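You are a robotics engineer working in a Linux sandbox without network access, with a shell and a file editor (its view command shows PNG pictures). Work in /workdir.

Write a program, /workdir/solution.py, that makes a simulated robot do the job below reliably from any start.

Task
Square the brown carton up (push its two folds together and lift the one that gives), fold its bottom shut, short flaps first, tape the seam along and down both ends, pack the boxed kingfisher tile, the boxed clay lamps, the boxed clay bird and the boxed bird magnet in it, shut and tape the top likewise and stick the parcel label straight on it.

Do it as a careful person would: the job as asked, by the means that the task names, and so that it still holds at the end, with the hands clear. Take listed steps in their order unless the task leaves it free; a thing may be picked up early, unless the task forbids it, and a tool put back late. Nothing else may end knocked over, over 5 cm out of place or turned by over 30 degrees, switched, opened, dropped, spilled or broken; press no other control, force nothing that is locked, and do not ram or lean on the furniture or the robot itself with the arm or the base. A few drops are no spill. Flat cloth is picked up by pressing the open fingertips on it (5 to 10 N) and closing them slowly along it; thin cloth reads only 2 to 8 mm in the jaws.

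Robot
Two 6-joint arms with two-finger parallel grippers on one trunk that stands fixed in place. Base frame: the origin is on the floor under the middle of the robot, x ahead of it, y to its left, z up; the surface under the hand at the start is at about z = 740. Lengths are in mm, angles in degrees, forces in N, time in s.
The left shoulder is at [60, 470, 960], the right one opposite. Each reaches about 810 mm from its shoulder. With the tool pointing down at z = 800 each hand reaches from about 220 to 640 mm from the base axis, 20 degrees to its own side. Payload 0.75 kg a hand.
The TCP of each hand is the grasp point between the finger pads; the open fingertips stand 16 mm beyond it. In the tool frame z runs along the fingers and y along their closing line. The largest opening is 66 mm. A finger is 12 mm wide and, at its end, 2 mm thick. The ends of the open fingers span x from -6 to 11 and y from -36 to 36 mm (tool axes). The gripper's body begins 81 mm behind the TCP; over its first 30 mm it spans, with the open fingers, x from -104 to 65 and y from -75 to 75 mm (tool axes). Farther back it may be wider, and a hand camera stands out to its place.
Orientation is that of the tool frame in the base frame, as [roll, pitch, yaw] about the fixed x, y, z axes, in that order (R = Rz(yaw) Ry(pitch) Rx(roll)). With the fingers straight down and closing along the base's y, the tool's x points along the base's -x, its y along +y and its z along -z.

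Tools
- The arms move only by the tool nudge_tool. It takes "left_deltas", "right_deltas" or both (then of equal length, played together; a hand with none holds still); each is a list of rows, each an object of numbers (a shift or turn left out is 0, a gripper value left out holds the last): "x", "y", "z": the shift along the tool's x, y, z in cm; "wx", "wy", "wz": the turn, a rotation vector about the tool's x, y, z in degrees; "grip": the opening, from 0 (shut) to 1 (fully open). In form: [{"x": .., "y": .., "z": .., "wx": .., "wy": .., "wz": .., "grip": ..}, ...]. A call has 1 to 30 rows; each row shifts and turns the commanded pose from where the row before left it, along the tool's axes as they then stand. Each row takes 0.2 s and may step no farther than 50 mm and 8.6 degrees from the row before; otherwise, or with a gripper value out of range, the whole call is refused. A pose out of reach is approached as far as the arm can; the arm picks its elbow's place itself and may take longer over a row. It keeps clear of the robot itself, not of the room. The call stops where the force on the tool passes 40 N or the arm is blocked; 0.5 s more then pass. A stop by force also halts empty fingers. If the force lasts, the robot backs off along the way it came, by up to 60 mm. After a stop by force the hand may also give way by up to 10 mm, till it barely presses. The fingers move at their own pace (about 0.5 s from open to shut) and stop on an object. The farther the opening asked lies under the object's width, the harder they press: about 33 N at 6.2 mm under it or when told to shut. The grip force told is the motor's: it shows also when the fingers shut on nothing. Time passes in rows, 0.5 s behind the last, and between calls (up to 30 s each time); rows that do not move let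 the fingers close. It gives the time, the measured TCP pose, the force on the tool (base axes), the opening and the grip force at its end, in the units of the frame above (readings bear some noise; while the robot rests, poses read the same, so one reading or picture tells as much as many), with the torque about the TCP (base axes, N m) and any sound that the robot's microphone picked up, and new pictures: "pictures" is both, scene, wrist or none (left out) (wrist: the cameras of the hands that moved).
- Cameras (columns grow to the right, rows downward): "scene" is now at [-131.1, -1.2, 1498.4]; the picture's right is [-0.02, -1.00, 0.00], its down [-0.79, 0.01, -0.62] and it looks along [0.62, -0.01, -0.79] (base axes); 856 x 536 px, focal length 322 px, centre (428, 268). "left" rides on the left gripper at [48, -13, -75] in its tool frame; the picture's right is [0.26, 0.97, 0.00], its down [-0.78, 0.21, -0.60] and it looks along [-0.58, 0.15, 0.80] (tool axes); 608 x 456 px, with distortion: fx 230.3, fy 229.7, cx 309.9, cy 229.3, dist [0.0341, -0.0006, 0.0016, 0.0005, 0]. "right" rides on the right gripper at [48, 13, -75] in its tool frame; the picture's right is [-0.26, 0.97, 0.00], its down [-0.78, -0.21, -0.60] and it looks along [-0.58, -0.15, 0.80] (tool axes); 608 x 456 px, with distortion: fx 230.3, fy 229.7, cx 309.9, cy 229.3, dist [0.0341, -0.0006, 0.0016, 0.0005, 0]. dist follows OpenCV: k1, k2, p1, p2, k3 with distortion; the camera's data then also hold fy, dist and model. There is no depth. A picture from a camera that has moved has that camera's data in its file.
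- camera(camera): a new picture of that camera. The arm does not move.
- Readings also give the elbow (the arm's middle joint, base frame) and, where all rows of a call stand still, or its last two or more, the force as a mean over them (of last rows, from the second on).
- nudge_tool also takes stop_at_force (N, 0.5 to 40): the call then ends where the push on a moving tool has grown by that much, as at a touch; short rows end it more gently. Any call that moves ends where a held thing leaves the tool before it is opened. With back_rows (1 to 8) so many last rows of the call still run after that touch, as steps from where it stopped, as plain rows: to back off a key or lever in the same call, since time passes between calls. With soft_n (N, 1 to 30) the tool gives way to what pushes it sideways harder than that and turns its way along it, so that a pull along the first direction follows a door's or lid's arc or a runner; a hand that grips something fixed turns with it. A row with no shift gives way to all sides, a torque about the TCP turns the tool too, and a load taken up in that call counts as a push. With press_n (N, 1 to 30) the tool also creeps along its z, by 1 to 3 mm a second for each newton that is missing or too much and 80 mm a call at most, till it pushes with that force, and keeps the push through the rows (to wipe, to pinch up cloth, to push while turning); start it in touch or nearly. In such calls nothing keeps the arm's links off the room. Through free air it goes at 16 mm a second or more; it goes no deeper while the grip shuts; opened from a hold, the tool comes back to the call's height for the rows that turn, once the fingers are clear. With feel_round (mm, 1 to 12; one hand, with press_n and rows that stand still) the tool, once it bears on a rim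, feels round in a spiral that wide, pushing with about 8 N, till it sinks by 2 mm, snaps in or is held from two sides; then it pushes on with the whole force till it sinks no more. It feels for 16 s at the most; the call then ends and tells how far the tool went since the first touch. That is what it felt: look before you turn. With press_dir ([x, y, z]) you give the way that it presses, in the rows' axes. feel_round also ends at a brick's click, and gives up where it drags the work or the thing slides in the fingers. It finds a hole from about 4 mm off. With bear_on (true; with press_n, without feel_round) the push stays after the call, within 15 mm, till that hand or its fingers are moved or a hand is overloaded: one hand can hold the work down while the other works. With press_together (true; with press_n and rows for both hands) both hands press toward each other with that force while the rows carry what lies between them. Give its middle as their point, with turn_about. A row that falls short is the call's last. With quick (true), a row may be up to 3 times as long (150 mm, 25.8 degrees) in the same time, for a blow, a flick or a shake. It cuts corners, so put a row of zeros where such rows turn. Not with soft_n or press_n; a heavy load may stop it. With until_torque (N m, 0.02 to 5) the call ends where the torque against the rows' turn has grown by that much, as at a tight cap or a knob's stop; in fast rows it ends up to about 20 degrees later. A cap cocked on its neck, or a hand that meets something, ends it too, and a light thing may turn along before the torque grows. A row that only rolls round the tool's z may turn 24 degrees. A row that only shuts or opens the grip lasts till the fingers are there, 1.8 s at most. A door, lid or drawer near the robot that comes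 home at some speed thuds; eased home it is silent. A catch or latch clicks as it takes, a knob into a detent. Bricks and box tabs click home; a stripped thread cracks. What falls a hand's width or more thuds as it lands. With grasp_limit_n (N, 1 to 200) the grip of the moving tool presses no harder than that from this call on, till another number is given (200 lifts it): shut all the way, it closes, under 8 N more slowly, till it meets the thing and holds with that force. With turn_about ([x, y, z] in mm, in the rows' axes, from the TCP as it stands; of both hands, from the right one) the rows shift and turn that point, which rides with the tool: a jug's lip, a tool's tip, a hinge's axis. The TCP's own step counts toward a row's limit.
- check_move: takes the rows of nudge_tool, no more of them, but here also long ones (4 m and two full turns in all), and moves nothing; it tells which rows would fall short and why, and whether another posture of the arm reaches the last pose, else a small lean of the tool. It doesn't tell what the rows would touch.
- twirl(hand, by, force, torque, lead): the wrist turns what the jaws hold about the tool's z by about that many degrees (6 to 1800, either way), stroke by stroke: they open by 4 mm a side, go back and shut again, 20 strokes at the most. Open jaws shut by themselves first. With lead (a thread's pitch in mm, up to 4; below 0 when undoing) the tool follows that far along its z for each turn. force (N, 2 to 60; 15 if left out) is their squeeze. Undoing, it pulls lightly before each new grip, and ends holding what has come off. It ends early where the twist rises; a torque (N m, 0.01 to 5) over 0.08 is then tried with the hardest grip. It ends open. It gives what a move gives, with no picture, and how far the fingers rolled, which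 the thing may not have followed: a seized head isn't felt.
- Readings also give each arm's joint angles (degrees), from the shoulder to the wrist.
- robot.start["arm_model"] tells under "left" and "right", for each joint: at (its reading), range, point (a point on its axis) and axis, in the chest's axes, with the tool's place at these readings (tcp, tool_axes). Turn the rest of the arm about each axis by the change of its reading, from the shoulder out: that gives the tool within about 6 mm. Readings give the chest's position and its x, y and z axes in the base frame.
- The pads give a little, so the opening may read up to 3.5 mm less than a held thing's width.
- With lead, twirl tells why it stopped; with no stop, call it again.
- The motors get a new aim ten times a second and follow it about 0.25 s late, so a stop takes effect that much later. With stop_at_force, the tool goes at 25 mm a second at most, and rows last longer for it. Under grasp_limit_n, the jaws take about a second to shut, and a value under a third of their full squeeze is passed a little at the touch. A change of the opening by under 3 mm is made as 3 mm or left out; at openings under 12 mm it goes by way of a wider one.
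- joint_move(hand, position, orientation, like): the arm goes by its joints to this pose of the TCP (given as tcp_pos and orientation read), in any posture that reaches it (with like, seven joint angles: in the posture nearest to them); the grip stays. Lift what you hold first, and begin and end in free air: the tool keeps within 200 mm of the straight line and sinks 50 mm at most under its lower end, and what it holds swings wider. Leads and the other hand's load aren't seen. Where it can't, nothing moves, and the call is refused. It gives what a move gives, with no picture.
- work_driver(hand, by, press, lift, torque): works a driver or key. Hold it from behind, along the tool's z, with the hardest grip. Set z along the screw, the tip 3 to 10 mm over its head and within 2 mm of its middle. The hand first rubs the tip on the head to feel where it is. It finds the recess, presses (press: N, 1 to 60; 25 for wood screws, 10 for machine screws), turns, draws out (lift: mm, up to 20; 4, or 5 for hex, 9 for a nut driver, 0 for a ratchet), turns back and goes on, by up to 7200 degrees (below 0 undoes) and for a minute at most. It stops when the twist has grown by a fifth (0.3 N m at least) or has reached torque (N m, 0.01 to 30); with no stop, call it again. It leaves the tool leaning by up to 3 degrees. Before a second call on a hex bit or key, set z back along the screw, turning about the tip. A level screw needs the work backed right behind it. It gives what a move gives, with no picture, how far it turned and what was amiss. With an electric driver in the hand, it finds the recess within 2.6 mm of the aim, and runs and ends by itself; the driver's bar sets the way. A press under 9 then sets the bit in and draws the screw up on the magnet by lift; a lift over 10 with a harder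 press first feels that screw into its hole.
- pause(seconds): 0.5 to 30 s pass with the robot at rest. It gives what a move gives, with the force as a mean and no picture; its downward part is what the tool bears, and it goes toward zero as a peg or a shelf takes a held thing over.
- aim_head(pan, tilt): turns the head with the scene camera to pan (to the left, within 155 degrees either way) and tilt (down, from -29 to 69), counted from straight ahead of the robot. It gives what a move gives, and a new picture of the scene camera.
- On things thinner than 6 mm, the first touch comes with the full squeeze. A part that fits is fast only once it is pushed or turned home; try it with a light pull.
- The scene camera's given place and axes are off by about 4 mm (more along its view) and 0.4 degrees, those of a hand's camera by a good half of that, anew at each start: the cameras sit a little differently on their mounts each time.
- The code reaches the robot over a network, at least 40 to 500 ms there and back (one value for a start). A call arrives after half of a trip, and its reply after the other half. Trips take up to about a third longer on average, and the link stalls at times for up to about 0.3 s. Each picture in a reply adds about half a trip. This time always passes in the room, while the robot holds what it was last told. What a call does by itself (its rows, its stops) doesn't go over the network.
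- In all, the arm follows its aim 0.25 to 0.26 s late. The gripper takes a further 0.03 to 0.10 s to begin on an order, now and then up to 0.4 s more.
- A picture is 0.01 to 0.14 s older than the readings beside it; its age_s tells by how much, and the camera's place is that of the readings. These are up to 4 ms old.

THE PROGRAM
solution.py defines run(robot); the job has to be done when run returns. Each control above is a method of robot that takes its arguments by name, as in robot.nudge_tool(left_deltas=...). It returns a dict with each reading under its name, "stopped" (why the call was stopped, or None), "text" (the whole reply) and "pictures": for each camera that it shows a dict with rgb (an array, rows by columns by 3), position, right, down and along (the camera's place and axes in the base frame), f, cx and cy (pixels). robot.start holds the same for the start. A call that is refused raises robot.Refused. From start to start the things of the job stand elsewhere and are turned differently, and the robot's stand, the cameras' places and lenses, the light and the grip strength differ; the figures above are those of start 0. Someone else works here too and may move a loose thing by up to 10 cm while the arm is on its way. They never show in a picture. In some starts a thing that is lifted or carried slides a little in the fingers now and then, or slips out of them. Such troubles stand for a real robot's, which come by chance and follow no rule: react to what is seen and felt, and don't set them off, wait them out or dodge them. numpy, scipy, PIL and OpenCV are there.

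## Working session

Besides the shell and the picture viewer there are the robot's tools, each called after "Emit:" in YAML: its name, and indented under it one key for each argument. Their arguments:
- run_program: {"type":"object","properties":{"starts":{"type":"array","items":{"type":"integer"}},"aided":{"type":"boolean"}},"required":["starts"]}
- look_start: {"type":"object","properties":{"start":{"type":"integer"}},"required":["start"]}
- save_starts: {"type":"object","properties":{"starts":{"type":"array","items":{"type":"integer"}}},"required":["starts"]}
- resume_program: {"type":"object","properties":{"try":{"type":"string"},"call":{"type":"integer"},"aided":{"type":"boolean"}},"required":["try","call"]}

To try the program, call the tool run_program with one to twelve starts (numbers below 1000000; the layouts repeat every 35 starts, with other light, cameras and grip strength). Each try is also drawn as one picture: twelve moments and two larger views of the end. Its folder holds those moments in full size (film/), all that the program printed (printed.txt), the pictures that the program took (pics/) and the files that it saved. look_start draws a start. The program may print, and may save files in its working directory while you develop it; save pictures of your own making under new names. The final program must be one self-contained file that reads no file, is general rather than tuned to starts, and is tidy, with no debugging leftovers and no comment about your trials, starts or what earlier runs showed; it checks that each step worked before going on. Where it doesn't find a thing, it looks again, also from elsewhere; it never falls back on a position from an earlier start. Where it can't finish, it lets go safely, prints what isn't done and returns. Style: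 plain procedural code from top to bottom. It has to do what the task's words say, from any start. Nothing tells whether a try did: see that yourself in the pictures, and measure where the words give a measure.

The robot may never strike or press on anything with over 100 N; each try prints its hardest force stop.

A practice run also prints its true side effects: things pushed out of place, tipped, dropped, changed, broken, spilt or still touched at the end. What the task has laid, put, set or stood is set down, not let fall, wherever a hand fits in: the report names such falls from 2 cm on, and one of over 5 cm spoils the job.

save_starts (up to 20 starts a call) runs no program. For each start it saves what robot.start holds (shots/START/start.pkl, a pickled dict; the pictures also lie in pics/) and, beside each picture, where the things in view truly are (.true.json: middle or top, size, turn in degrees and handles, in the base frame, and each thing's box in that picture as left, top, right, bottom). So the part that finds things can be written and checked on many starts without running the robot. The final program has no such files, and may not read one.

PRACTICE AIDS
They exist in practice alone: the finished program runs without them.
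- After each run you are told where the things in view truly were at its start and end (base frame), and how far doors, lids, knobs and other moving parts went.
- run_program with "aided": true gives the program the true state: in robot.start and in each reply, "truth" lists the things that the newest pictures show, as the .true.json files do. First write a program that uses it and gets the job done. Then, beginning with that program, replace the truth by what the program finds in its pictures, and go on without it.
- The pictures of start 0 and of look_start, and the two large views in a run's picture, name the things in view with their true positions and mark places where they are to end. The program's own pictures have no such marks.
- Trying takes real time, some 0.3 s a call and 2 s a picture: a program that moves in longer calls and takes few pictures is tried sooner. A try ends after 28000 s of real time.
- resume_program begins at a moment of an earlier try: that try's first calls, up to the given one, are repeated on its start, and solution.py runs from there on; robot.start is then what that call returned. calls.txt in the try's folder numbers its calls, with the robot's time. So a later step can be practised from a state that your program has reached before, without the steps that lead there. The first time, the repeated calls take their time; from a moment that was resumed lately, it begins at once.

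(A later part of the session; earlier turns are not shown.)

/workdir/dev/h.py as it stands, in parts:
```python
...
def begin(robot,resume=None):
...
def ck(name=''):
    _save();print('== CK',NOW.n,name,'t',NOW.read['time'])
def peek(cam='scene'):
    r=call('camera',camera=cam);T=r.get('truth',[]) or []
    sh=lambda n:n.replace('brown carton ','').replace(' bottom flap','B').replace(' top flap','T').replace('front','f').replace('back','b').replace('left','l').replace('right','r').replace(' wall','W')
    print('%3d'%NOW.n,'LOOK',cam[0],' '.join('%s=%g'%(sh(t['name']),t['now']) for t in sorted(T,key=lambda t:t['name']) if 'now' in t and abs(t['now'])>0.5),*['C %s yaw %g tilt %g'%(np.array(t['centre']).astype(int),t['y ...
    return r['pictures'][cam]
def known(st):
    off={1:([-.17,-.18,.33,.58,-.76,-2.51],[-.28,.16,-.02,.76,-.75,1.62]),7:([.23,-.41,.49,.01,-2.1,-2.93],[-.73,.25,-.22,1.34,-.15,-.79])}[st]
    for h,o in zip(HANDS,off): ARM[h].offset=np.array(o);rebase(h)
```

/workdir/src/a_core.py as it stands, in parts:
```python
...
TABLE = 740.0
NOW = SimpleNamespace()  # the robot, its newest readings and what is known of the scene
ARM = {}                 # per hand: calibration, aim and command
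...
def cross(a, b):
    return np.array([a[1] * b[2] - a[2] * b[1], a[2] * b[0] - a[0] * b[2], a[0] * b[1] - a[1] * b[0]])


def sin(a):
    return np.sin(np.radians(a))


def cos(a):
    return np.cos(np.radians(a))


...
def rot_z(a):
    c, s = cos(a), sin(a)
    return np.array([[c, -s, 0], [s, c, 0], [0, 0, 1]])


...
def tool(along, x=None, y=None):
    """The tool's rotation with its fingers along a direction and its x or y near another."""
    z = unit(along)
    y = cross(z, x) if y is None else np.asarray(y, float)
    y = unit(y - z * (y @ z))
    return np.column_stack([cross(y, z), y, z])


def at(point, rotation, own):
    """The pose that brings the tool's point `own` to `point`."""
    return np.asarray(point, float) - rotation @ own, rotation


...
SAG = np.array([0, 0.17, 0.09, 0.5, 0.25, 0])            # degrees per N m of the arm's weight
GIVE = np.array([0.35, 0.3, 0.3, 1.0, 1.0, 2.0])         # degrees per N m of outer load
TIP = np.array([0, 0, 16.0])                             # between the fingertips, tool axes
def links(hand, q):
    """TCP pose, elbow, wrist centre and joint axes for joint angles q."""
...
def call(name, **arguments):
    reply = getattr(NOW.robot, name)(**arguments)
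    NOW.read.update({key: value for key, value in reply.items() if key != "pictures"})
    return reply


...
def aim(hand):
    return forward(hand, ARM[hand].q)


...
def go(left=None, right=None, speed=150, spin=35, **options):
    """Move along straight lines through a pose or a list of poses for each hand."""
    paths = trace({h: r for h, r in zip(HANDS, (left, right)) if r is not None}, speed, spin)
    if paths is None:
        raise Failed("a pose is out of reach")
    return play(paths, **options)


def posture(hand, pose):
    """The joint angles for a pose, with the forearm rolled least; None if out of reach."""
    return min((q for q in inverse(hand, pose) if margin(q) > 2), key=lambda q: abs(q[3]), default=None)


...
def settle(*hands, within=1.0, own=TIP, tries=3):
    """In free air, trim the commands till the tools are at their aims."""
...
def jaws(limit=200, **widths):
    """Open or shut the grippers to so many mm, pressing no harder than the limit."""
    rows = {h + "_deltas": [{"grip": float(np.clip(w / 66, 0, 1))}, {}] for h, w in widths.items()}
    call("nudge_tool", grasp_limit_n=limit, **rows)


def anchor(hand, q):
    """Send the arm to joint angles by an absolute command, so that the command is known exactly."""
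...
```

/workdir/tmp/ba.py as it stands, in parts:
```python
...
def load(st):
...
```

```bash
cd /workdir && cat dev/h.py && cat solution.py && cat dev/sheet.py && cat dev/cam.py && ls runs && cat runs/026_start1/printed.txt | head -80
```

```text
# dev harness: loads src/*.py into this namespace, logs calls, saves state for resume
import glob as _g, pickle, os, sys, time, copy
for _f in sorted(_g.glob('/workdir/src/*.py')): exec(compile(open(_f).read(),_f,'exec'))
np.set_printoptions(precision=1,suppress=True,linewidth=220)
_call=call;_play=play
VERB=[True]
def _save():
    d={k:v for k,v in NOW.__dict__.items() if k!='robot'}
    with open('states.pkl','ab') as f: pickle.dump((NOW.n,d,ARM),f)
def call(name,**k):
    r=_call(name,**k);NOW.n+=1
    for t in r.get('truth',[]) or []: NOW.T[t['name']]=t
    NOW.read.pop('truth',None)
    if r.get('stopped'): print('%3d'%NOW.n,'STOPPED',r['stopped'][:150])
    if name!='nudge_tool': _save()
    return r
def play(paths,**k):
    ok=_play(paths,**k);_save()
    if VERB[0]: print('%3d'%NOW.n,' | '.join('%s tip %s miss %s F %s g %.1f'%(h[0],where(h,ARM[h].push_at),miss(h,ARM[h].push_at),force(h),opening(h)) for h in paths))
    return ok
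_jaws=jaws
def jaws(*a,**k):
    _jaws(*a,**k);_save();print('%3d'%NOW.n,'jaws',{h:(opening(h),NOW.read[h+'_finger_force']) for h in HANDS if h in k})
def begin(robot,resume=None):
    wake(robot);NOW.n=0;NOW.T={t['name']:t for t in robot.start.get('truth',[]) or []}
    NOW.read.pop('truth',None);NOW.read.pop('arm_model',None)
    if resume:
        f=open('/workdir/runs/%s/states.pkl'%resume[0],'rb');got=None
        try:
            while True:
                d=pickle.load(f)
                if d[0]==resume[1]: got=d
        except EOFError: pass
        NOW.__dict__.update(got[1]);ARM.update(got[2]);_save()
def ck(name=''):
    _save();print('== CK',NOW.n,name,'t',NOW.read['time'])
def peek(cam='scene'):
    r=call('camera',camera=cam);T=r.get('truth',[]) or []
    sh=lambda n:n.replace('brown carton ','').replace(' bottom flap','B').replace(' top flap','T').replace('front','f').replace('back','b').replace('left','l').replace('right','r').replace(' wall','W')
    print('%3d'%NOW.n,'LOOK',cam[0],' '.join('%s=%g'%(sh(t['name']),t['now']) for t in sorted(T,key=lambda t:t['name']) if 'now' in t and abs(t['now'])>0.5),*['C %s yaw %g tilt %g'%(np.array(t['centre']).astype(int),t['yaw'],t['tilt']) for t in T if t['name']=='brown carton'])
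    return r['pictures'][cam]
def known(st):
    off={1:([-.17,-.18,.33,.58,-.76,-2.51],[-.28,.16,-.02,.76,-.75,1.62]),7:([.23,-.41,.49,.01,-2.1,-2.93],[-.73,.25,-.22,1.34,-.15,-.79])}[st]
    for h,o in zip(HANDS,off): ARM[h].offset=np.array(o);rebase(h)
exec(open('/workdir/dev/h.py').read())
def run(robot):
    begin(robot);known(1)
    log=[]
    def rec(tag):
        log.append({h:dict(tag=tag,q=joints(h),aim=ARM[h].q,way=ARM[h].way,cmd=nearest(h,ARM[h].command,joints_read(h))+ARM[h].offset,F=force(h),M=NOW.read[h+'_moment'],push=ARM[h].push) for h in HANDS})
    anchor('left',posture('left',(np.array([330,330,1000.]),tool(-Z,x=-X))));anchor('right',posture('right',(np.array([330,-250,1000.]),tool(-Z,x=-X))))
    print(miss('left'),miss('right'))
    jaws(left=0,right=0)
    for PL,ZL,PR,ZR in (([270,200,740],[0,0,-1],[270,-100,740],[0,0,-1]),([580,200,740],[.5,-.2,-1],[580,-100,740],[.5,.2,-1])):
        RL,RR=tool(ZL,x=-X),tool(ZR,x=-X);PL=np.array(PL,float);PR=np.array(PR,float)
        swing(at(PL+Z*120,RL,TIP),at(PR+Z*120,RR,TIP))
        go(at(PL+Z*8,RL,TIP),at(PR+Z*8,RR,TIP));settle(*HANDS);rec('free')
        go(at(PL,RL,TIP),at(PR,RR,TIP),speed=25);rec('touch')
        for F in ([0,0,-8],[0,0,-16],[0,0,-24],[10,0,-24],[-10,0,-24],[0,10,-24],[0,-10,-24],[0,0,-12],[0,0,0]):
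            go(aim('left'),aim('right'),push={h:F for h in HANDS},rest=4);rec('push')
        go(shifted('left',Z*10),shifted('right',Z*10));rec('free')
        go(shifted('left',Z*110),shifted('right',Z*110));rec('free')
    pickle.dump(log,open('k.pkl','wb'))
import sys,glob,cv2,numpy as np,os
# usage: sheet.py run pattern cols scale [x0 y0 x1 y1] ; env FROM/TO/ONLY pick pictures
run,pat,cols,sc=sys.argv[1],sys.argv[2],int(sys.argv[3]),float(sys.argv[4])
d=sorted(glob.glob('/workdir/runs/'+run+'*'))[-1]
fs=sorted(f for f in glob.glob(d+'/pics/*'+pat+'.png'))
num=lambda f:int(os.path.basename(f).split('_')[0])
fs=[f for f in fs if int(os.environ.get('FROM',1))<=num(f)<=int(os.environ.get('TO',1e9))]
if 'ONLY' in os.environ: fs=[fs[int(i)] for i in os.environ['ONLY'].split(',')]
ims=[]
for f in fs:
    im=cv2.imread(f)
    if 'scene' not in f and 'NOFLIP' not in os.environ: im=im[::-1,::-1]
    if len(sys.argv)>5:
        x0,y0,x1,y1=map(int,sys.argv[5:9]);im=im[y0:y1,x0:x1]
    im=cv2.resize(im,None,fx=sc,fy=sc,interpolation=cv2.INTER_AREA if sc<1 else cv2.INTER_CUBIC)
    if 'GAMMA' in os.environ: im=(255*(im/255.)**float(os.environ['GAMMA'])).astype('uint8')
    cv2.putText(im,os.path.basename(f)[:-4],(3,14),0,0.5,(0,0,255),2);ims.append(im)
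H=max(i.shape[0] for i in ims);W=max(i.shape[1] for i in ims)
ims=[cv2.copyMakeBorder(i,0,H-i.shape[0],0,W-i.shape[1],cv2.BORDER_CONSTANT) for i in ims]
while len(ims)%cols: ims.append(ims[0]*0)
cv2.imwrite('/workdir/tmp/a.png',np.vstack([np.hstack(ims[i:i+cols]) for i in range(0,len(ims),cols)]))
print(d,len(fs))
import numpy as np, json, cv2
from kin import *
def loadpic(path):
    c=json.load(open(path+'.json'))
    c={k:(np.array(v) if isinstance(v,list) else v) for k,v in c.items()}
    c['rgb']=cv2.imread(path+'.png')[:,:,::-1].copy()
    return c
def camR(c):
    M=np.column_stack([c['right'],c['down'],c['along']]);u,_,v=np.linalg.svd(M);return u@v
def proj(c,P,R=None,t=None):
    R=camR(c) if R is None else R;t=c['position'] if t is None else t
    q=(np.atleast_2d(P)-t)@R
    x,y=q[:,0]/q[:,2],q[:,1]/q[:,2]
    if 'dist' in c:
        k1,k2,p1,p2,k3=c['dist'];r=x*x+y*y;g=1+k1*r+k2*r*r+k3*r**3
        x,y=x*g+2*p1*x*y+p2*(r+2*x*x),y*g+p1*(r+2*y*y)+2*p2*x*y
    return np.column_stack([c['cx']+c['f']*x,c['cy']+c.get('fy',c['f'])*y])
def ray(c,uv,R=None):
    R=camR(c) if R is None else R
    uv=np.atleast_2d(uv).astype(float)
    x0,y0=(uv[:,0]-c['cx'])/c['f'],(uv[:,1]-c['cy'])/c.get('fy',c['f']);x,y=x0,y0
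    if 'dist' in c:
        k1,k2,p1,p2,k3=c['dist']
        for _ in range(8):
            r=x*x+y*y;g=1+k1*r+k2*r*r+k3*r**3
            x,y=(x0-2*p1*x*y-p2*(r+2*x*x))/g,(y0-p1*(r+2*y*y)-2*p2*x*y)/g
    return np.column_stack([x,y,np.ones_like(x)])@R.T
def onz(c,uv,z,R=None,t=None):
    t=c['position'] if t is None else t
    d=ray(c,uv,R);return t+d*((z-t[2])/d[:,2:3])
def corners(t):
    s=np.array(t['size'])/2
    return np.array([[a,b,d] for a in(-1,1) for b in(-1,1) for d in(-1,1)])*s@Rz(t['yaw']).T+t['centre']
003_start5
004_start5
005_start1
006_start1
007_start1
008_start1
009_start1
010_start1
011_start1
012_start1
013_start1
014_start1
015_start1
016_start1
017_start1
018_start1
019_start1
020_start1
021_start1
022_start1
023_start1
024_start1
025_start1
025_start7
026_start1
[-0.9  0.3 -1.7] [-0.2  0.4 -1.3]
  3 jaws {'left': (0.0, 24.8), 'right': (0.0, 25.8)}
  4 l tip [269.1 202.7 860.4] miss [-0.9  2.7  0.4] F [ 0.5 -1.   2.2] g 0.0 | r tip [270.2 -99.7 861.8] miss [0.2 0.3 1.8] F [-2.  -3.8  0.5] g 0.0
  5 l tip [270.1 198.8 747.6] miss [ 0.1 -1.2 -0.4] F [ 0.8 -1.4  1.3] g 0.0 | r tip [270.  -99.7 747.8] miss [-0.   0.3 -0.2] F [0.3 1.  1.5] g 0.0
  6 l tip [269.3 200.6 748.5] miss [-0.7  0.6  0.5] F [ 0.8 -1.4  1.3] g 0.0
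  7 l tip [268.7 201.  747.1] miss [-1.3  1.  -0.9] F [ 0.8 -1.4  1.3] g 0.0
  8 l tip [270.5 199.8 748.4] miss [ 0.5 -0.2  0.4] F [ 0.8 -1.4  1.3] g 0.0
  9 l tip [273.4 199.1 741.7] miss [ 3.4 -0.9  1.7] F [-1.3  1.3  1.7] g 0.0 | r tip [ 269.5 -100.5  739.5] miss [-0.5 -0.5 -0.5] F [0.4 0.6 6.3] g 0.0
 10 l tip [272.8 200.  739.6] miss [ 2.8 -0.  -0.4] F [ 1.  -0.3  7.9] g 0.0 | r tip [ 269.6 -100.5  739.5] miss [-0.4 -0.5 -0.5] F [ 0.8  0.8 17.2] g 0.0
 11 l tip [272.9 199.9 739.6] miss [ 2.9 -0.1 -0.4] F [ 1.2 -2.5 20.4] g 0.0 | r tip [ 269.7 -100.5  739.5] miss [-0.3 -0.5 -0.5] F [ 2.4  3.5 24.2] g 0.0
 12 l tip [273.1 200.  739.6] miss [ 3.1 -0.  -0.4] F [ 1.5 -2.3 29.1] g 0.0 | r tip [ 269.8 -100.6  739.5] miss [-0.2 -0.6 -0.5] F [ 4.3  6.  34.6] g 0.0
 13 l tip [273.4 200.  739.4] miss [ 3.4 -0.  -0.6] F [-13.7   2.6  31.3] g 0.0 | r tip [ 270.3 -100.3  739.4] miss [ 0.3 -0.3 -0.6] F [-8.3 -2.1 31.3] g 0.0
 14 STOPPED stopped in row 2 (left hand): the force on the tool passed its limit at 44 N (the readings are from after the stop); the commanded pose is now the mea
 14 l tip [272.9 199.4 739.7] miss [-0. -0.  0.] F [-13.7   2.6  31.3] g 0.0 | r tip [ 269.8 -100.5  739.4] miss [-0.  0.  0.] F [-8.3 -2.1 31.3] g 0.0
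 15 l tip [272.6 203.4 739.5] miss [-0.2  4.  -0.2] F [  7.3 -15.   16.2] g 2.2 | r tip [269.9 -99.9 739.7] miss [0.  0.6 0.3] F [ -2.5 -13.6  21.5] g 0.0
 16 l tip [272.6 202.4 739.7] miss [-0.3  3.  -0. ] F [-3.2 14.8 26.7] g 1.5 | r tip [ 269.  -105.   739.3] miss [-0.8 -4.5 -0. ] F [ 5.3 17.9 17.8] g 0.0
 17 l tip [272.5 202.2 739.6] miss [-0.4  2.8 -0.1] F [0.4 1.6 8.4] g 0.4 | r tip [ 268.6 -104.8  739.4] miss [-1.2 -4.3  0.1] F [-0.1 -0.7  3.9] g 0.0
 18 l tip [272.8 200.5 739.9] miss [-0.1  1.1  0.2] F [-0.3  0.8 -1.4] g 0.0 | r tip [271.7 -99.  742.9] miss [1.9 1.5 3.5] F [ 0.2  0.1 -1.5] g 0.0
 19 l tip [274.8 198.4 752.8] miss [ 1.9 -1.   3.1] F [-0.   1.2 -3.6] g 0.0 | r tip [274.1 -94.7 757.8] miss [4.3 5.8 8.5] F [ 1.7  3.4 -3.2] g 0.0
 20 l tip [275.5 197.7 863.6] miss [ 2.6 -1.7  3.8] F [-0.3  0.1 -2.8] g 0.0 | r tip [271.7 -99.5 867.6] miss [1.9 1.  8.3] F [ 0.2 -0.1 -2.7] g 0.0
 21 l tip [579.6 200.  866.8] miss [-0.4 -0.   6.8] F [-5.1  3.1  0.3] g 0.0 | r tip [580.2 -98.1 873.6] miss [ 0.2  1.9 13.6] F [-4.4 -4.2  0.6] g 0.0
 22 l tip [584.6 198.  758.5] miss [ 4.6 -2.  10.5] F [ 0.1 -0.2  1.4] g 0.0 | r tip [581.9 -96.4 759.3] miss [ 1.9  3.6 11.3] F [-3.4 -2.5  1.7] g 0.0
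 23 l tip [579.2 200.3 746.3] miss [-0.8  0.3 -1.7] F [ 0.1 -0.2  1.4] g 0.0 | r tip [581.6 -98.7 749.1] miss [1.6 1.3 1.1] F [-3.4 -2.5  1.7] g 0.0
 24 l tip [578.6 200.5 746. ] miss [-1.4  0.5 -2. ] F [ 0.1 -0.2  1.4] g 0.0 | r tip [ 581.1 -101.4  747.9] miss [ 1.1 -1.4 -0.1] F [-3.4 -2.5  1.7] g 0.0
 25 l tip [580.  199.5 749.3] miss [ 0.  -0.5  1.3] F [ 0.1 -0.2  1.4] g 0.0 | r tip [578.6 -98.9 747.3] miss [-1.4  1.1 -0.7] F [-3.4 -2.5  1.7] g 0.0
 26 l tip [582.7 199.1 745. ] miss [ 2.7 -0.9  5. ] F [ 0.2 -0.2  1.6] g 0.0 | r tip [579.2 -97.8 743.2] miss [-0.8  2.2  3.2] F [-1.6 -1.8  1.7] g 0.0
 27 l tip [582.  199.7 744.1] miss [ 2.  -0.3  4.1] F [ 6.2 -3.4  8.8] g 0.0 | r tip [579.2 -97.9 742.7] miss [-0.8  2.1  2.7] F [-0.3 -1.  10.4] g 0.0
 28 l tip [581.9 200.1 744.1] miss [1.9 0.1 4.1] F [11.4 -5.5 16.1] g 0.0 | r tip [578.9 -98.2 742.8] miss [-1.1  1.8  2.8] F [ 7.7  4.6 16.6] g 0.0
 29 l tip [581.9 200.6 744. ] miss [1.9 0.6 4. ] F [14.7 -7.4 23.3] g 0.0 | r tip [578.9 -98.3 742.8] miss [-1.1  1.7  2.8] F [14.7  9.8 24.8] g 0.0
 30 l tip [582.  200.6 743.8] miss [2.  0.6 3.8] F [ 2.6 -6.2 19.1] g 0.0 | r tip [579.  -98.1 742.6] miss [-1.   1.9  2.6] F [ 2.6  6.7 21.9] g 0.0
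 31 STOPPED stopped in row 3 (left hand): the force on the tool passed its limit at 43 N (the readings are from after the stop); the commanded pose is now the mea
 31 l tip [581.5 199.7 744.3] miss [ 0. -0.  0.] F [20.6 -7.7 32.6] g 0.0 | r tip [578.2 -98.5 742.8] miss [ 0. -0.  0.] F [21.2 10.5 29.8] g 0.0
 32 l tip [579.  205.2 743.9] miss [-2.5  5.5 -0.4] F [ 13.5 -15.3  20.3] g 0.0 | r tip [578.1 -98.3 742.8] miss [-0.1  0.2  0. ] F [13.9 -0.1 15.1] g 0.0
 33 l tip [579.2 203.3 744. ] miss [-2.3  3.6 -0.3] F [ 6.6  7.4 20.3] g 0.7 | r tip [ 575.  -102.8  742.3] miss [-3.2 -4.3 -0.5] F [ 8.4 14.8 21.9] g 0.0
 34 l tip [579.2 204.3 743.9] miss [-2.3  4.6 -0.4] F [-1.   1.6  8.9] g 0.0 | r tip [ 575.  -102.4  742.3] miss [-3.2 -4.  -0.5] F [-2.  -1.7 10.8] g 0.0
 35 l tip [583.9 200.  749.2] miss [2.4 0.3 4.9] F [-1.9  1.1 -1. ] g 0.0 | r tip [580.6 -96.5 749.2] miss [2.4 2.  6.4] F [-1.1 -1.1 -1.1] g 0.0
 36 l tip [586.8 197.7 766.2] miss [ 5.3 -2.  11.9] F [ 4.3 -2.4 -3. ] g 0.0 | r tip [582.2 -94.7 766.3] miss [ 4.   3.8 13.5] F [ 5.1  4.3 -3.2] g 0.0
 37 l tip [583.9 198.6 874.7] miss [ 2.4 -1.  10.4] F [-0.9  0.1 -2.9] g 0.0 | r tip [580.9 -96.2 878.4] miss [ 2.7  2.3 15.6] F [ 0.6  0.1 -2.6] g 0.0
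```

```bash
cd /workdir && cat > tmp/kfit.py <<'E'
exec(open('/workdir/dev/h.py').read())
L=pickle.load(open('/workdir/runs/026_start1/k.pkl','rb'))
np.set_printoptions(precision=2,suppress=True,linewidth=220)
for h in HANDS:
    for e in L:
        e=e[h];q=e['q']
        p,R,el,wr,ax=links(h,q);piv=np.array([SHOULDER[h],SHOULDER[h],el,wr,wr,wr])
        tq=lambda pt,f:(np.cross(pt-piv,f)*ax).sum(1)/1000
        w=(tq((SHOULDER[h]+el)/2,-7.85*Z)*(np.arange(6)<2)+tq((el+wr)/2,-7.85*Z)*(np.arange(6)<3)+tq(wr+90*R[:,2],-8.8*Z))
        tau=tq(p,e['F'])+ax@np.array(e['M'])
        print(h[0],e['tag'],'q-cmd',q-e['cmd'],'tau',tau,'w',w,'way',e['way'].round(0))
E
python3 tmp/kfit.py; grep STOPPED runs/026_start1/printed.txt; cat runs/026_start1/calls.txt | sed -n 12,18p | cut -c1-600
```

```text
l free q-cmd [ 0.33  1.95  0.48 -0.3   0.09  0.28] tau [ 0.05 -0.82 -1.    0.03 -0.38  0.  ] w [ 0.    5.73  2.15  0.   -0.   -0.  ] way [-1. -1. -1.  1.  1.  1.]
l touch q-cmd [-0.05 -0.09  0.39 -0.11  0.1  -0.25] tau [ 0.07 -0.13  0.63  0.02  0.46 -0.01] w [ 0.    5.78  2.1  -0.    0.    0.  ] way [-1.  1. -1.  1. -1.  1.]
l push q-cmd [-0.09 -0.35 -0.12 -0.03  0.03 -0.26] tau [-0.16 -2.87 -1.67 -0.09 -0.16 -0.05] w [ 0.    5.79  2.08 -0.    0.    0.  ] way [-1.  1. -1.  1. -1.  1.]
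l push q-cmd [-0.18 -0.97 -0.52  0.22  0.01 -0.57] tau [ 0.22 -7.5  -4.5   0.08 -0.49 -0.01] w [ 0.    5.79  2.08 -0.    0.    0.  ] way [-1.  1. -1.  1. -1.  1.]
l push q-cmd [-0.15 -1.97 -0.78  0.08 -0.07 -0.41] tau [  0.09 -10.52  -5.96   0.16  -0.51   0.  ] w [ 0.    5.79  2.08 -0.    0.   -0.  ] way [-1.  1. -1.  1. -1.  1.]
l push q-cmd [ 1.01 -1.43  0.03  0.78  1.26 -0.28] tau [ 3.17 -8.18  0.07  1.18  2.51 -0.03] w [ 0.    5.79  2.08 -0.    0.   -0.  ] way [-1.  1. -1.  1. -1.  1.]
l push q-cmd [0. 0. 0. 0. 0. 0.] tau [ 3.15 -8.53 -0.28  0.98  2.17 -0.01] w [ 0.    5.79  2.08 -0.    0.    0.  ] way [0. 0. 0. 0. 0. 0.]
l push q-cmd [ 0.47 -2.02 -1.99  0.43 -1.06 -0.13] tau [  1.18  -9.08 -10.18   0.49  -3.46   0.06] w [ 0.    5.77  2.06  0.   -0.01 -0.  ] way [0. 0. 0. 0. 0. 0.]
l push q-cmd [-0.93 -1.09  0.35 -1.    1.92 -0.05] tau [-2.26 -5.94  2.21 -0.76  3.12 -0.03] w [ 0.    5.76  2.07 -0.   -0.   -0.  ] way [0. 0. 0. 0. 0. 0.]
l push q-cmd [-0.04 -0.39 -0.07 -0.57  0.06  0.34] tau [-0.5  -2.49 -0.73 -0.07  0.37  0.05] w [ 0.    5.76  2.07  0.   -0.    0.  ] way [0. 0. 0. 0. 0. 0.]
l push q-cmd [-0.05  0.83  0.45 -0.15 -0.16  0.07] tau [-0.09  0.75  0.71 -0.01  0.28  0.01] w [ 0.    5.77  2.08 -0.    0.    0.  ] way [0. 0. 0. 0. 0. 0.]
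l free q-cmd [ 0.    1.34  0.31 -0.4  -0.34  0.31] tau [-0.26  1.37  1.01 -0.07  0.14  0.  ] w [0.   5.71 2.21 0.   0.01 0.  ] way [ 0. -1. -0. -0.  1.  0.]
l free q-cmd [-0.08  1.45  0.16 -0.06  0.05 -0.27] tau [ 0.03  0.89  0.69  0.01 -0.05  0.01] w [ 0.    5.16  3.15 -0.    0.01  0.  ] way [ 0. -1. -1. -1.  1.  1.]
l free q-cmd [ 0.05  1.99 -0.45  0.88  0.83 -0.92] tau [ 0.05 -0.71 -0.39 -0.04 -0.02 -0.03] w [0.   8.53 3.31 0.03 0.37 0.  ] way [-1. -1.  1.  1. -1. -1.]
l touch q-cmd [ 0.02 -0.57  0.14  0.43  0.16 -0.14] tau [-0.04 -0.95 -0.58  0.04 -0.13  0.07] w [0.   8.55 3.29 0.03 0.37 0.  ] way [-1.  1. -0. -1. -1.  1.]
l push q-cmd [-0.04 -1.63 -0.52  0.66 -0.76 -0.53] tau [ 0.11 -6.58 -5.51 -0.14 -2.09 -0.01] w [0.   8.54 3.28 0.03 0.37 0.  ] way [-1.  1. -0. -1. -1.  1.]
l push q-cmd [-0.08 -2.83 -1.27  0.69 -1.4  -0.55] tau [ -0.23 -12.32 -10.32  -0.26  -4.1    0.02] w [0.   8.54 3.28 0.03 0.37 0.  ] way [-1.  1. -0. -1. -1.  1.]
l push q-cmd [-0.11 -4.59 -1.96  0.53 -2.1  -0.11] tau [ -0.13 -17.27 -14.08  -0.31  -5.49   0.05] w [0.   8.54 3.28 0.03 0.37 0.  ] way [-1.  1. -0. -1. -1.  1.]
l push q-cmd [ 1.05 -3.82 -1.11  0.9  -0.62 -0.12] tau [  2.54 -12.39  -8.38   0.18  -3.07   0.05] w [0.   8.54 3.28 0.03 0.37 0.  ] way [-1.  1. -0. -1. -1.  1.]
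l push q-cmd [0. 0. 0. 0. 0. 0.] tau [ -1.54 -23.09 -18.42  -0.67  -6.57  -0.04] w [ 0.    8.54  3.28  0.03  0.37 -0.  ] way [0. 0. 0. 0. 0. 0.]
l push q-cmd [ 1.57 -3.37 -2.51  0.26 -2.01  0.51] tau [  4.28 -15.89 -13.95   0.4   -5.75   0.15] w [ 0.    8.51  3.27  0.03  0.36 -0.  ] way [ 0. -0.  0. -0.  0.  0.]
l push q-cmd [-1.98 -2.74 -1.26 -0.87 -0.33 -0.51] tau [ -5.54 -12.16  -7.37  -1.    -1.95  -0.06] w [ 0.    8.51  3.27  0.03  0.36 -0.  ] way [ 0. -0.  0. -0.  0.  0.]
l push q-cmd [-0.24 -0.98 -0.56 -0.13 -0.19  0.08] tau [-0.51 -4.85 -2.31 -0.13 -0.55 -0.02] w [0.   8.51 3.27 0.03 0.36 0.  ] way [ 0. -0.  0. -0.  0.  0.]
l push q-cmd [-0.05  1.13 -0.2  -0.33  0.89  0.18] tau [-0.08  1.04  1.17  0.07  0.51  0.04] w [0.   8.56 3.32 0.03 0.37 0.  ] way [ 0. -0.  0. -0.  0.  0.]
l free q-cmd [-0.01  1.71 -0.68 -0.46  0.44  0.59] tau [ 0.13  0.81 -0.82 -0.04 -0.63 -0.04] w [ 0.    8.53  3.4   0.04  0.39 -0.  ] way [ 0. -1.  1.  1.  1. -1.]
l free q-cmd [-0.12  1.69  0.35  0.36  0.16 -0.47] tau [ 0.22  1.6   1.19  0.08  0.3  -0.  ] w [0.   8.18 3.88 0.04 0.39 0.  ] way [ 0. -1. -1.  1.  1. -1.]
r free q-cmd [-0.01  0.26 -0.   -0.09  0.12  0.15] tau [ 0.08 -0.71 -0.61  0.04 -0.09  0.01] w [ 0.    7.1   2.67  0.   -0.    0.  ] way [ 1.  1.  1. -1. -1.  1.]
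r touch q-cmd [ 0.    0.16  0.14 -0.15 -0.04  0.33] tau [-0.06 -2.66 -1.45  0.11  0.    0.04] w [ 0.    7.12  2.62  0.   -0.   -0.  ] way [ 1.  1.  1. -1. -1.  1.]
r push q-cmd [-0.08 -0.61 -0.22  0.04 -0.09  0.11] tau [-0.06 -7.3  -3.75  0.01  0.03 -0.05] w [0.   7.12 2.62 0.   0.   0.  ] way [ 1.  1.  1. -1. -1.  1.]
r push q-cmd [-0.03 -1.46 -0.53 -0.13 -0.36  0.28] tau [ -0.12 -10.98  -6.6    0.08  -0.7   -0.01] w [ 0.    7.12  2.62  0.    0.   -0.  ] way [ 1.  1.  1. -1. -1.  1.]
r push q-cmd [-0.05 -2.69 -1.13 -0.13 -0.36  0.26] tau [ -0.39 -16.01 -10.01   0.1   -1.3    0.04] w [ 0.    7.12  2.62  0.    0.   -0.  ] way [ 1.  1.  1. -1. -1.  1.]
r push q-cmd [ 0.96 -2.27 -0.33  1.2   0.63  0.19] tau [  2.48 -11.85  -3.72   1.16   1.4    0.14] w [0.   7.12 2.62 0.   0.   0.  ] way [ 1.  1.  1. -1. -1.  1.]
r push q-cmd [0. 0. 0. 0. 0. 0.] tau [  2.6  -12.02  -3.88   0.85   1.25   0.02] w [0.   7.12 2.62 0.   0.   0.  ] way [0. 0. 0. 0. 0. 0.]
r push q-cmd [-0.71 -1.36 -0.02 -0.7   1.64  0.01] tau [-1.79 -6.03  1.46 -0.63  3.01 -0.12] w [ 0.    7.12  2.62  0.    0.01 -0.  ] way [ 0.  0.  0.  0. -0.  0.]
r push q-cmd [ 0.6  -2.67 -1.87  0.52 -1.54  0.11] tau [  1.68 -11.54 -11.55   0.8   -3.92   0.13] w [ 0.    7.08  2.6   0.   -0.01  0.  ] way [ 0.  0.  0.  0. -0.  0.]
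r push q-cmd [-0.07 -0.58  0.02 -0.21  0.35 -0.03] tau [-0.06 -1.43 -0.45 -0.05  0.19 -0.04] w [ 0.    7.08  2.6   0.   -0.01 -0.  ] way [ 0.  0.  0.  0. -0.  0.]
r push q-cmd [-0.09  0.88 -0.06 -0.09  0.35 -0.13] tau [-0.04  0.75  0.39 -0.01  0.12 -0.01] w [0.   7.13 2.65 0.   0.01 0.  ] way [ 0.  0.  0.  0. -0.  0.]
r free q-cmd [-0.06  1.23  0.   -0.16 -0.59 -0.07] tau [ 0.08  0.56 -0.97  0.06 -0.87  0.02] w [0.   7.08 2.76 0.   0.03 0.  ] way [ 0. -1. -0.  0.  1. -0.]
r free q-cmd [-0.1   1.02  0.66 -0.18 -0.11 -0.06] tau [-0.08  1.03  0.59 -0.08 -0.13 -0.01] w [0.   6.61 3.4  0.   0.02 0.  ] way [ 0. -1. -1.  0.  1. -0.]
r free q-cmd [-0.04  2.14 -0.63  0.57  0.5  -0.16] tau [-0.08 -0.07  0.92  0.    0.74 -0.02] w [ 0.    9.41  3.68  0.09  0.34 -0.  ] way [ 1. -1.  1.  1. -1. -1.]
r touch q-cmd [-0.01 -0.79  0.62  0.57 -0.32 -0.3 ] tau [-0.32 -0.54  0.22 -0.05  0.32 -0.01] w [0.   9.41 3.66 0.09 0.34 0.  ] way [ 1.  1. -1. -1. -1.  1.]
r push q-cmd [ 0.02 -1.88 -0.39  0.19 -1.03  0.05] tau [-0.38 -6.58 -3.56 -0.33 -0.9  -0.02] w [ 0.    9.41  3.66  0.09  0.34 -0.  ] way [ 1.  1. -1. -1. -1.  1.]
r push q-cmd [ 0.04 -3.1  -1.39  0.09 -1.27  0.02] tau [ -0.48 -12.68  -9.13  -0.64  -3.31   0.03] w [0.   9.41 3.66 0.09 0.34 0.  ] way [ 1.  1. -1. -1. -1.  1.]
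r push q-cmd [ 0.03 -5.03 -2.09 -0.1  -1.96  0.01] tau [ -0.45 -19.63 -14.86  -0.83  -5.54   0.17] w [0.   9.41 3.66 0.09 0.34 0.  ] way [ 1.  1. -1. -1. -1.  1.]
r push q-cmd [ 1.1  -4.36 -1.35  0.4  -0.99  0.1 ] tau [  2.4  -15.01  -9.66  -0.04  -3.08   0.11] w [ 0.    9.41  3.66  0.09  0.34 -0.  ] way [ 1.  1. -1. -1. -1.  1.]
r push q-cmd [0. 0. 0. 0. 0. 0.] tau [ -2.46 -23.42 -17.97  -1.5   -6.32   0.02] w [0.   9.4  3.65 0.09 0.34 0.  ] way [0. 0. 0. 0. 0. 0.]
r push q-cmd [-1.83 -2.63 -1.48 -1.22 -0.79 -0.04] tau [ -5.25 -11.72  -8.85  -1.52  -2.8   -0.03] w [0.   9.4  3.65 0.09 0.34 0.  ] way [0. 0. 0. 0. 0. 0.]
r push q-cmd [ 1.76 -3.66 -2.72  0.43 -2.13  0.49] tau [  4.46 -17.36 -13.22   0.14  -5.3    0.16] w [0.   9.37 3.64 0.1  0.32 0.  ] way [0. 0. 0. 0. 0. 0.]
r push q-cmd [ 0.09 -0.97 -0.7  -0.75  0.38  0.61] tau [-0.15 -6.04 -2.71 -0.18 -0.24  0.02] w [ 0.    9.37  3.64  0.1   0.32 -0.  ] way [0. 0. 0. 0. 0. 0.]
r push q-cmd [ 0.12  1.29 -0.21 -0.4   0.5   0.69] tau [-0.16  1.02  0.91  0.07  0.4   0.03] w [ 0.    9.42  3.69  0.1   0.34 -0.  ] way [0. 0. 0. 0. 0. 0.]
r free q-cmd [ 0.06  1.87 -0.62 -0.04  0.3   0.02] tau [ 0.31  0.95 -0.84  0.01 -0.8  -0.01] w [0.   9.4  3.75 0.1  0.35 0.  ] way [ 0. -1.  1.  1.  1. -1.]
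r free q-cmd [ 0.07  1.5   0.58 -0.37 -0.26  0.6 ] tau [-0.15  1.49  0.75  0.    0.02 -0.01] w [0.   9.13 4.07 0.11 0.37 0.  ] way [ 0. -1. -1.  1.  1. -1.]
 14 STOPPED stopped in row 2 (left hand): the force on the tool passed its limit at 44 N (the readings are from after the stop); the commanded pose is now the mea
 31 STOPPED stopped in row 3 (left hand): the force on the tool passed its limit at 43 N (the readings are from after the stop); the commanded pose is now the mea
12 18.4 s nudge_tool
13 20.1 s nudge_tool
14 21.1 s nudge_tool
15 22.7 s nudge_tool
16 24.4 s nudge_tool
17 26.0 s nudge_tool
18 27.7 s nudge_tool
```

```bash
cd /workdir && ls runs/020_start1 runs/021_start1 | head -40; cat runs/020_start1/solution.py 2>/dev/null; cat runs/021_start1/solution.py 2>/dev/null; cat runs/020_start1/printed.txt | cut -c1-220 | tail -30;  cat runs/021_start1/printed.txt | cut -c1-220 | tail -50
```

```text
runs/020_start1:
calls.txt
film
film.png
pics
printed.txt
solution.py
states.pkl

runs/021_start1:
calls.txt
film
film.png
pics
printed.txt
solution.py
states.pkl
import sys; sys.path.insert(0,'/workdir/dev')
from lib import *
def run(robot):
    begin(robot,('015_start1',12))
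    e=Rz(-88)@X;f=np.cross(Z,e)
    R=S.cmd['right'][1]
    move(right=([394,-126,800],R),v=50)
    move(right=([393,-122,771],R),v=25)
    for i in range(3):
        move(right=shift('right',-e*3+Z*(773.5-meas('right')[0][2])*.7),v=25,hold=2)
    look('right');ck('edge')
    x0={h:meas(h)[0]@f for h in HANDS}
    for i in range(7):
        d={h:f*(x0[h]-meas(h)[0]@f)*.3 for h in HANDS}
        r=move(right=shift('right',-e*5+d['right']-f*2+Z*(6 if 1<i<6 else 0)),left=shift('left',e*3+d['left']-f*2),v=25,hold=3)
        look()
        if S.T['brown carton left wall']['now']>4 or r['stopped']: break
    look('right');look('left')
import sys; sys.path.insert(0,'/workdir/dev')
from lib import *
def run(robot):
    begin(robot,('020_start1',34))
    e=Rz(-90)@X;f=np.cross(Z,e)
    def RR(t): return tool(-e*np.sin(np.radians(t))-Z*np.cos(np.radians(t)),xdir=-f)
    tipL=np.array([0,0,16.]);tipR=np.array([0,-33,16.])
    move(right=shift('right',Z*12+e*10+f*3),left=shift('left',-e*7+f*7),v=25);look()
    move(right=shift('right',Z*14+e*10+f*5),left=shift('left',-e*8+f*7),v=25);look()
    ck('open')
    for th in (25,40,55,70,85,95,105):
        R=RR(18+th*.3)
        p=np.array([394,6-150*np.cos(np.radians(th))+8,743.5+150*np.sin(np.radians(th))+(12 if th<60 else 0)])
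        move(right=(p-R@tipR,R),v=50,pictures='wrist' if th in(55,95) else 'none')
        look()
        if th==55:
            lam=45;RL=tool(e*np.sin(np.radians(lam))-Z*np.cos(np.radians(lam)),xdir=e)
    move(right=shift('right',e*40+Z*10));look()
    call('pause',seconds=5);look()
 13 r at [ 391.2 -128.5  789.4] err [ -2.8  -2.5 -10.6] F [ 2.7  2.9 -2.4] g 66.0 
 14 r at [ 393.9 -123.7  776.8] err [ 0.9 -1.7  5.8] F [-2.5 -2.7  2. ] g 66.0 
 15 r at [ 393.  -121.3  774.8] err [ 0.1 -2.3  6.1] F [-3.  -2.7  1.8] g 66.0 
 16 r at [ 394.3 -119.5  773.3] err [ 1.5 -3.5  5.5] F [-4.1 -5.1  2.1] g 66.0 
 17 r at [ 395.8 -118.6  773. ] err [ 3.1 -5.6  5.1] F [-3.2 -8.8  3.2] g 66.0 
 18 LOOK r bW=178 lW=2 C [428 112 742] yaw -88 tilt 0
== CK 18 edge t 24.7
 19 l at [387.2 228.1 755.1] err [4.5 3.8 3.8] F [-3.   8.3  9. ] g 0.0 
 19 r at [ 396.6 -118.2  772.6] err [  6.1 -10.1   4.7] F [ -5.2 -13.3   4.3] g 66.0 
 20 LOOK s bW=178 lW=2 C [428 112 742] yaw -87 tilt 0
 21 l at [387.5 228.1 755. ] err [6.8 6.8 3.7] F [-2.3 12.5 14.4] g 0.0 
 21 r at [ 397.  -117.9  772.4] err [  8.9 -14.7   4.5] F [ -5.1 -17.9   6.9] g 66.0 
 22 LOOK s bW=178 lW=2 C [428 113 742] yaw -87 tilt 0
 23 l at [389.6 228.2 755.1] err [10.9 10.   3.8] F [ 0.3 14.5 12.5] g 0.0 
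 23 r at [ 394.7 -117.8  772.3] err [  9.1 -19.6  -1.6] F [ -4.1 -19.    2.5] g 66.0 
 24 LOOK s bW=178 lW=2 C [429 112 742] yaw -88 tilt 0
 25 l at [389.6 228.2 755.1] err [13.6 13.1  3.8] F [ 2.8 16.9 14.1] g 0.0 
 25 r at [ 393.3 -116.9  773.1] err [  9.6 -23.6  -6.8] F [ -2.1 -20.6   0.8] g 66.0 
 26 LOOK s bW=177.8 lW=2.1 C [435 111 742] yaw -90 tilt 0
 27 l at [389.5 228.2 755.1] err [16.2 16.2  3.8] F [ 3.3 20.5 13.9] g 0.0 
 27 r at [ 393.  -116.8  774.7] err [ 10.7 -28.4 -11.2] F [ -2.3 -24.9   0. ] g 66.0 
 28 LOOK s bW=177.4 lW=2.6 C [435 111 743] yaw -90 tilt 0
 29 l at [389.4 228.2 755.1] err [18.7 19.3  3.8] F [ 4.6 23.5 16.2] g 0.0 
 29 r at [ 393.6 -116.4  776.5] err [ 12.7 -33.  -15.4] F [ -2.5 -28.4   0.8] g 66.0 
 30 LOOK s bW=176 lW=3.9 C [435 111 742] yaw -90 tilt 0
 31 l at [389.4 228.2 755.1] err [21.3 22.4  3.8] F [ 4.1 27.4 16.5] g 0.0 
 31 r at [ 395.  -116.2  778.1] err [ 15.6 -37.8 -13.8] F [ -4.1 -33.7   1. ] g 66.0 
 32 LOOK s bW=175.3 lW=4.6 C [436 111 742] yaw -90 tilt 0
 33 LOOK r bW=175.3 lW=4.6 C [436 111 742] yaw -90 tilt 0
 34 LOOK l bW=175.3 lW=4.7 C [436 111 742] yaw -90 tilt 0
 35 l at [388.2 227.9 755.3] err [13.1 15.1  4. ] F [-0.3 20.1  8.4] g 0.0 
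 35 r at [ 392.8 -116.4  780.6] err [ 10.4 -28.  -23.3] F [  4.3 -15.7  -2.8] g 66.0 
 36 LOOK s bW=174.4 lW=5.6 C [434 111 742] yaw -90 tilt 0
 37 l at [386.4 228.9 755.2] err [4.3 8.1 3.9] F [-2.8 13.1  7.1] g 0.0 
 37 r at [ 392.  -113.2  801. ] err [  4.6 -14.8 -16.9] F [ 4.8 -6.7 -2.2] g 66.0 
 38 LOOK s bW=167.1 lW=12.9 C [433 112 742] yaw -90 tilt 0
== CK 38 open t 42.4
 39 r at [ 395.9 -107.4  834.2] err [  1.9  -8.4 -13.3] F [ 5.1 -1.8 -2. ] g 66.0 
 40 LOOK s bW=155.7 lW=24.3 C [433 112 743] yaw -89 tilt 1
 41 r at [397.  -90.9 866.4] err [  3.  -10.6 -15.9] F [-0.4 -5.5 -0.8] g 66.0 
 42 LOOK s bW=140.5 lW=39.5 C [434 111 743] yaw -89 tilt 0
 43 r at [398.1 -60.6 899.9] err [  4.1  -6.7 -10.4] F [-0.5 -3.8 -1.3] g 66.0 
 44 LOOK s bW=122.1 lW=57.9 rW=57.9 C [434 109 743] yaw -88 tilt 1
 45 r at [397.7 -26.9 922. ] err [ 3.7 -5.2  4.3] F [-3.2 -5.3  1.3] g 66.0 
 46 LOOK s bW=106 lW=74 rW=74 C [434 107 744] yaw -88 tilt 1
 47 r at [402.4   4.3 929.7] err [ 8.4 -9.6  2.4] F [ -3.3 -11.4   1.5] g 66.0 
 48 LOOK s bW=88.6 lW=91.4 rW=91.4 C [437  96 744] yaw -87 tilt 1
 49 r at [402.9  26.7 929.2] err [  8.9 -11.5   1.3] F [ -3.5 -12.7   2.2] g 66.0 
 50 LOOK s bB=-1.5 bW=65.3 lW=114.7 rW=114.7 C [443  49 756] yaw -83 tilt 6
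 51 r at [404.2  52.3 925.7] err [10.2 -9.8  1.8] F [ -3.1 -11.4   0.8] g 66.0 
 52 LOOK s bB=-5 bW=45 lW=135 rB=1.8 rW=135 C [450  46 782] yaw -83 tilt 7
 53 r at [396.8  21.3 918. ] err [  2.8  -0.8 -15.9] F [ 4.4  3.2 -1.2] g 66.0 
 54 LOOK s bB=-2.3 bW=69.7 lW=110.3 rW=110.3 C [449  65 748] yaw -87 tilt 3
 56 LOOK s bB=-2.2 bW=70.8 lW=109.2 rW=109.2 C [448  66 747] yaw -87 tilt 3
```

View /workdir/shots/1/pics/000_scene.png

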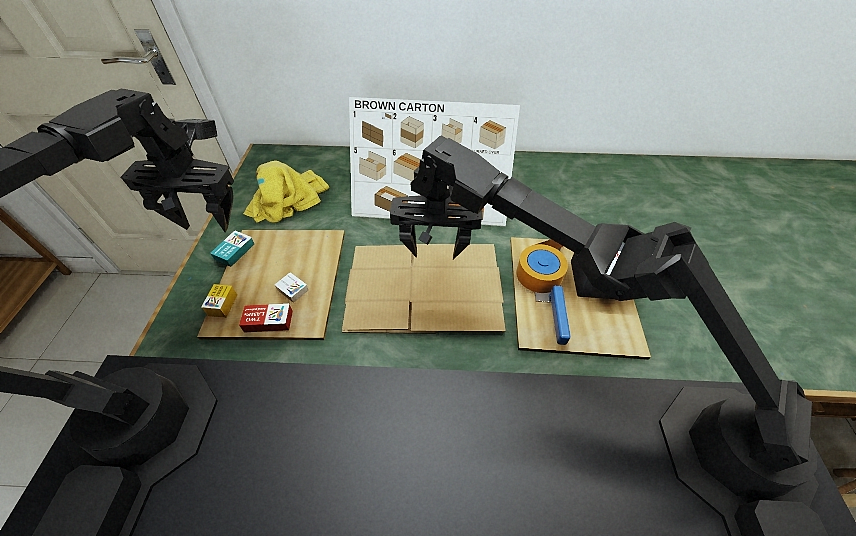

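```bash
cd /workdir && python3 - <<'E'
s=open('src/a_core.py').read()
s=s.replace("GIVE = np.array([0.35, 0.3, 0.3, 1.0, 1.0, 2.0])         #","GIVE = np.array([0.35, 0.235, 0.155, 0.85, 0.45, 1.5])   #")
s=s.replace('''    NOW.read.update({key: value for key, value in reply.items() if key != "pictures"})
''','''    NOW.read = {key: value for key, value in NOW.read.items() if "mean" not in key}
    NOW.read.update({key: value for key, value in reply.items() if key != "pictures"})
''')
open('src/a_core.py','w').write(s)
E
cat > solution.py <<'E'
exec(open('/workdir/dev/h.py').read())
def run(robot):
    begin(robot);known(1)
    t=NOW.T['brown carton'];c=np.array(t['centre']);c[2]=TABLE;e=rot_z(t['yaw'])@X;n=cross(Z,e)
    NOW.c,NOW.e,NOW.nn=c,e,n
    CORNER=np.array([6,0,16.]);EDGE=np.array([0,-33,16.])
    RL=tool(e*sin(20)-Z*cos(20),x=e)
    RR=lambda a:tool(-e*sin(a)-Z*cos(a),x=-n)
    L=c-105*e-35*n;Rf=c+255*e-35*n
    anchor('left',posture('left',at(L-e*8+Z*150,RL,CORNER)));anchor('right',posture('right',at(Rf+e*6+Z*150,RR(18),EDGE)))
    jaws(left=0)
    ARM['left'].push_at=CORNER;ARM['right'].push_at=EDGE
    go(at(L-e*6+Z*25,RL,CORNER),at(Rf+e*6+Z*30,RR(18),EDGE))
    go(at(L-e*5+Z*4.1,RL,CORNER),at(Rf+e*5+Z*8.6,RR(18),EDGE),speed=30,push={'left':-3*Z})
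    settle('right',own=EDGE,within=.7)
    ck('down')
    go(at(L+Z*4.1,RL,CORNER),at(Rf+Z*8.6,RR(18),EDGE),speed=20)
    peek('right');peek('left')
    for P in (4,12,22):
        go(aim('left'),aim('right'),push={'left':e*P-5*Z,'right':-e*P});peek()
    ck('pushed')
    H=c+105*e-35*n+3.5*Z
    for th,P in ((4,24),(7,24),(11,20),(16,12),(25,6),(45,4),(68,3)):
        d=e*cos(th)+Z*sin(th)
        go(aim('left'),at(H+150*d,RR(18+.3*th),EDGE),speed=50,push={'left':e*P-5*Z,'right':-d*P});peek()
    ck('open')
    peek('right');peek('left')
E
python3 -c "import ast;ast.parse(open('/workdir/solution.py').read())"
```

```text
(no output)
```

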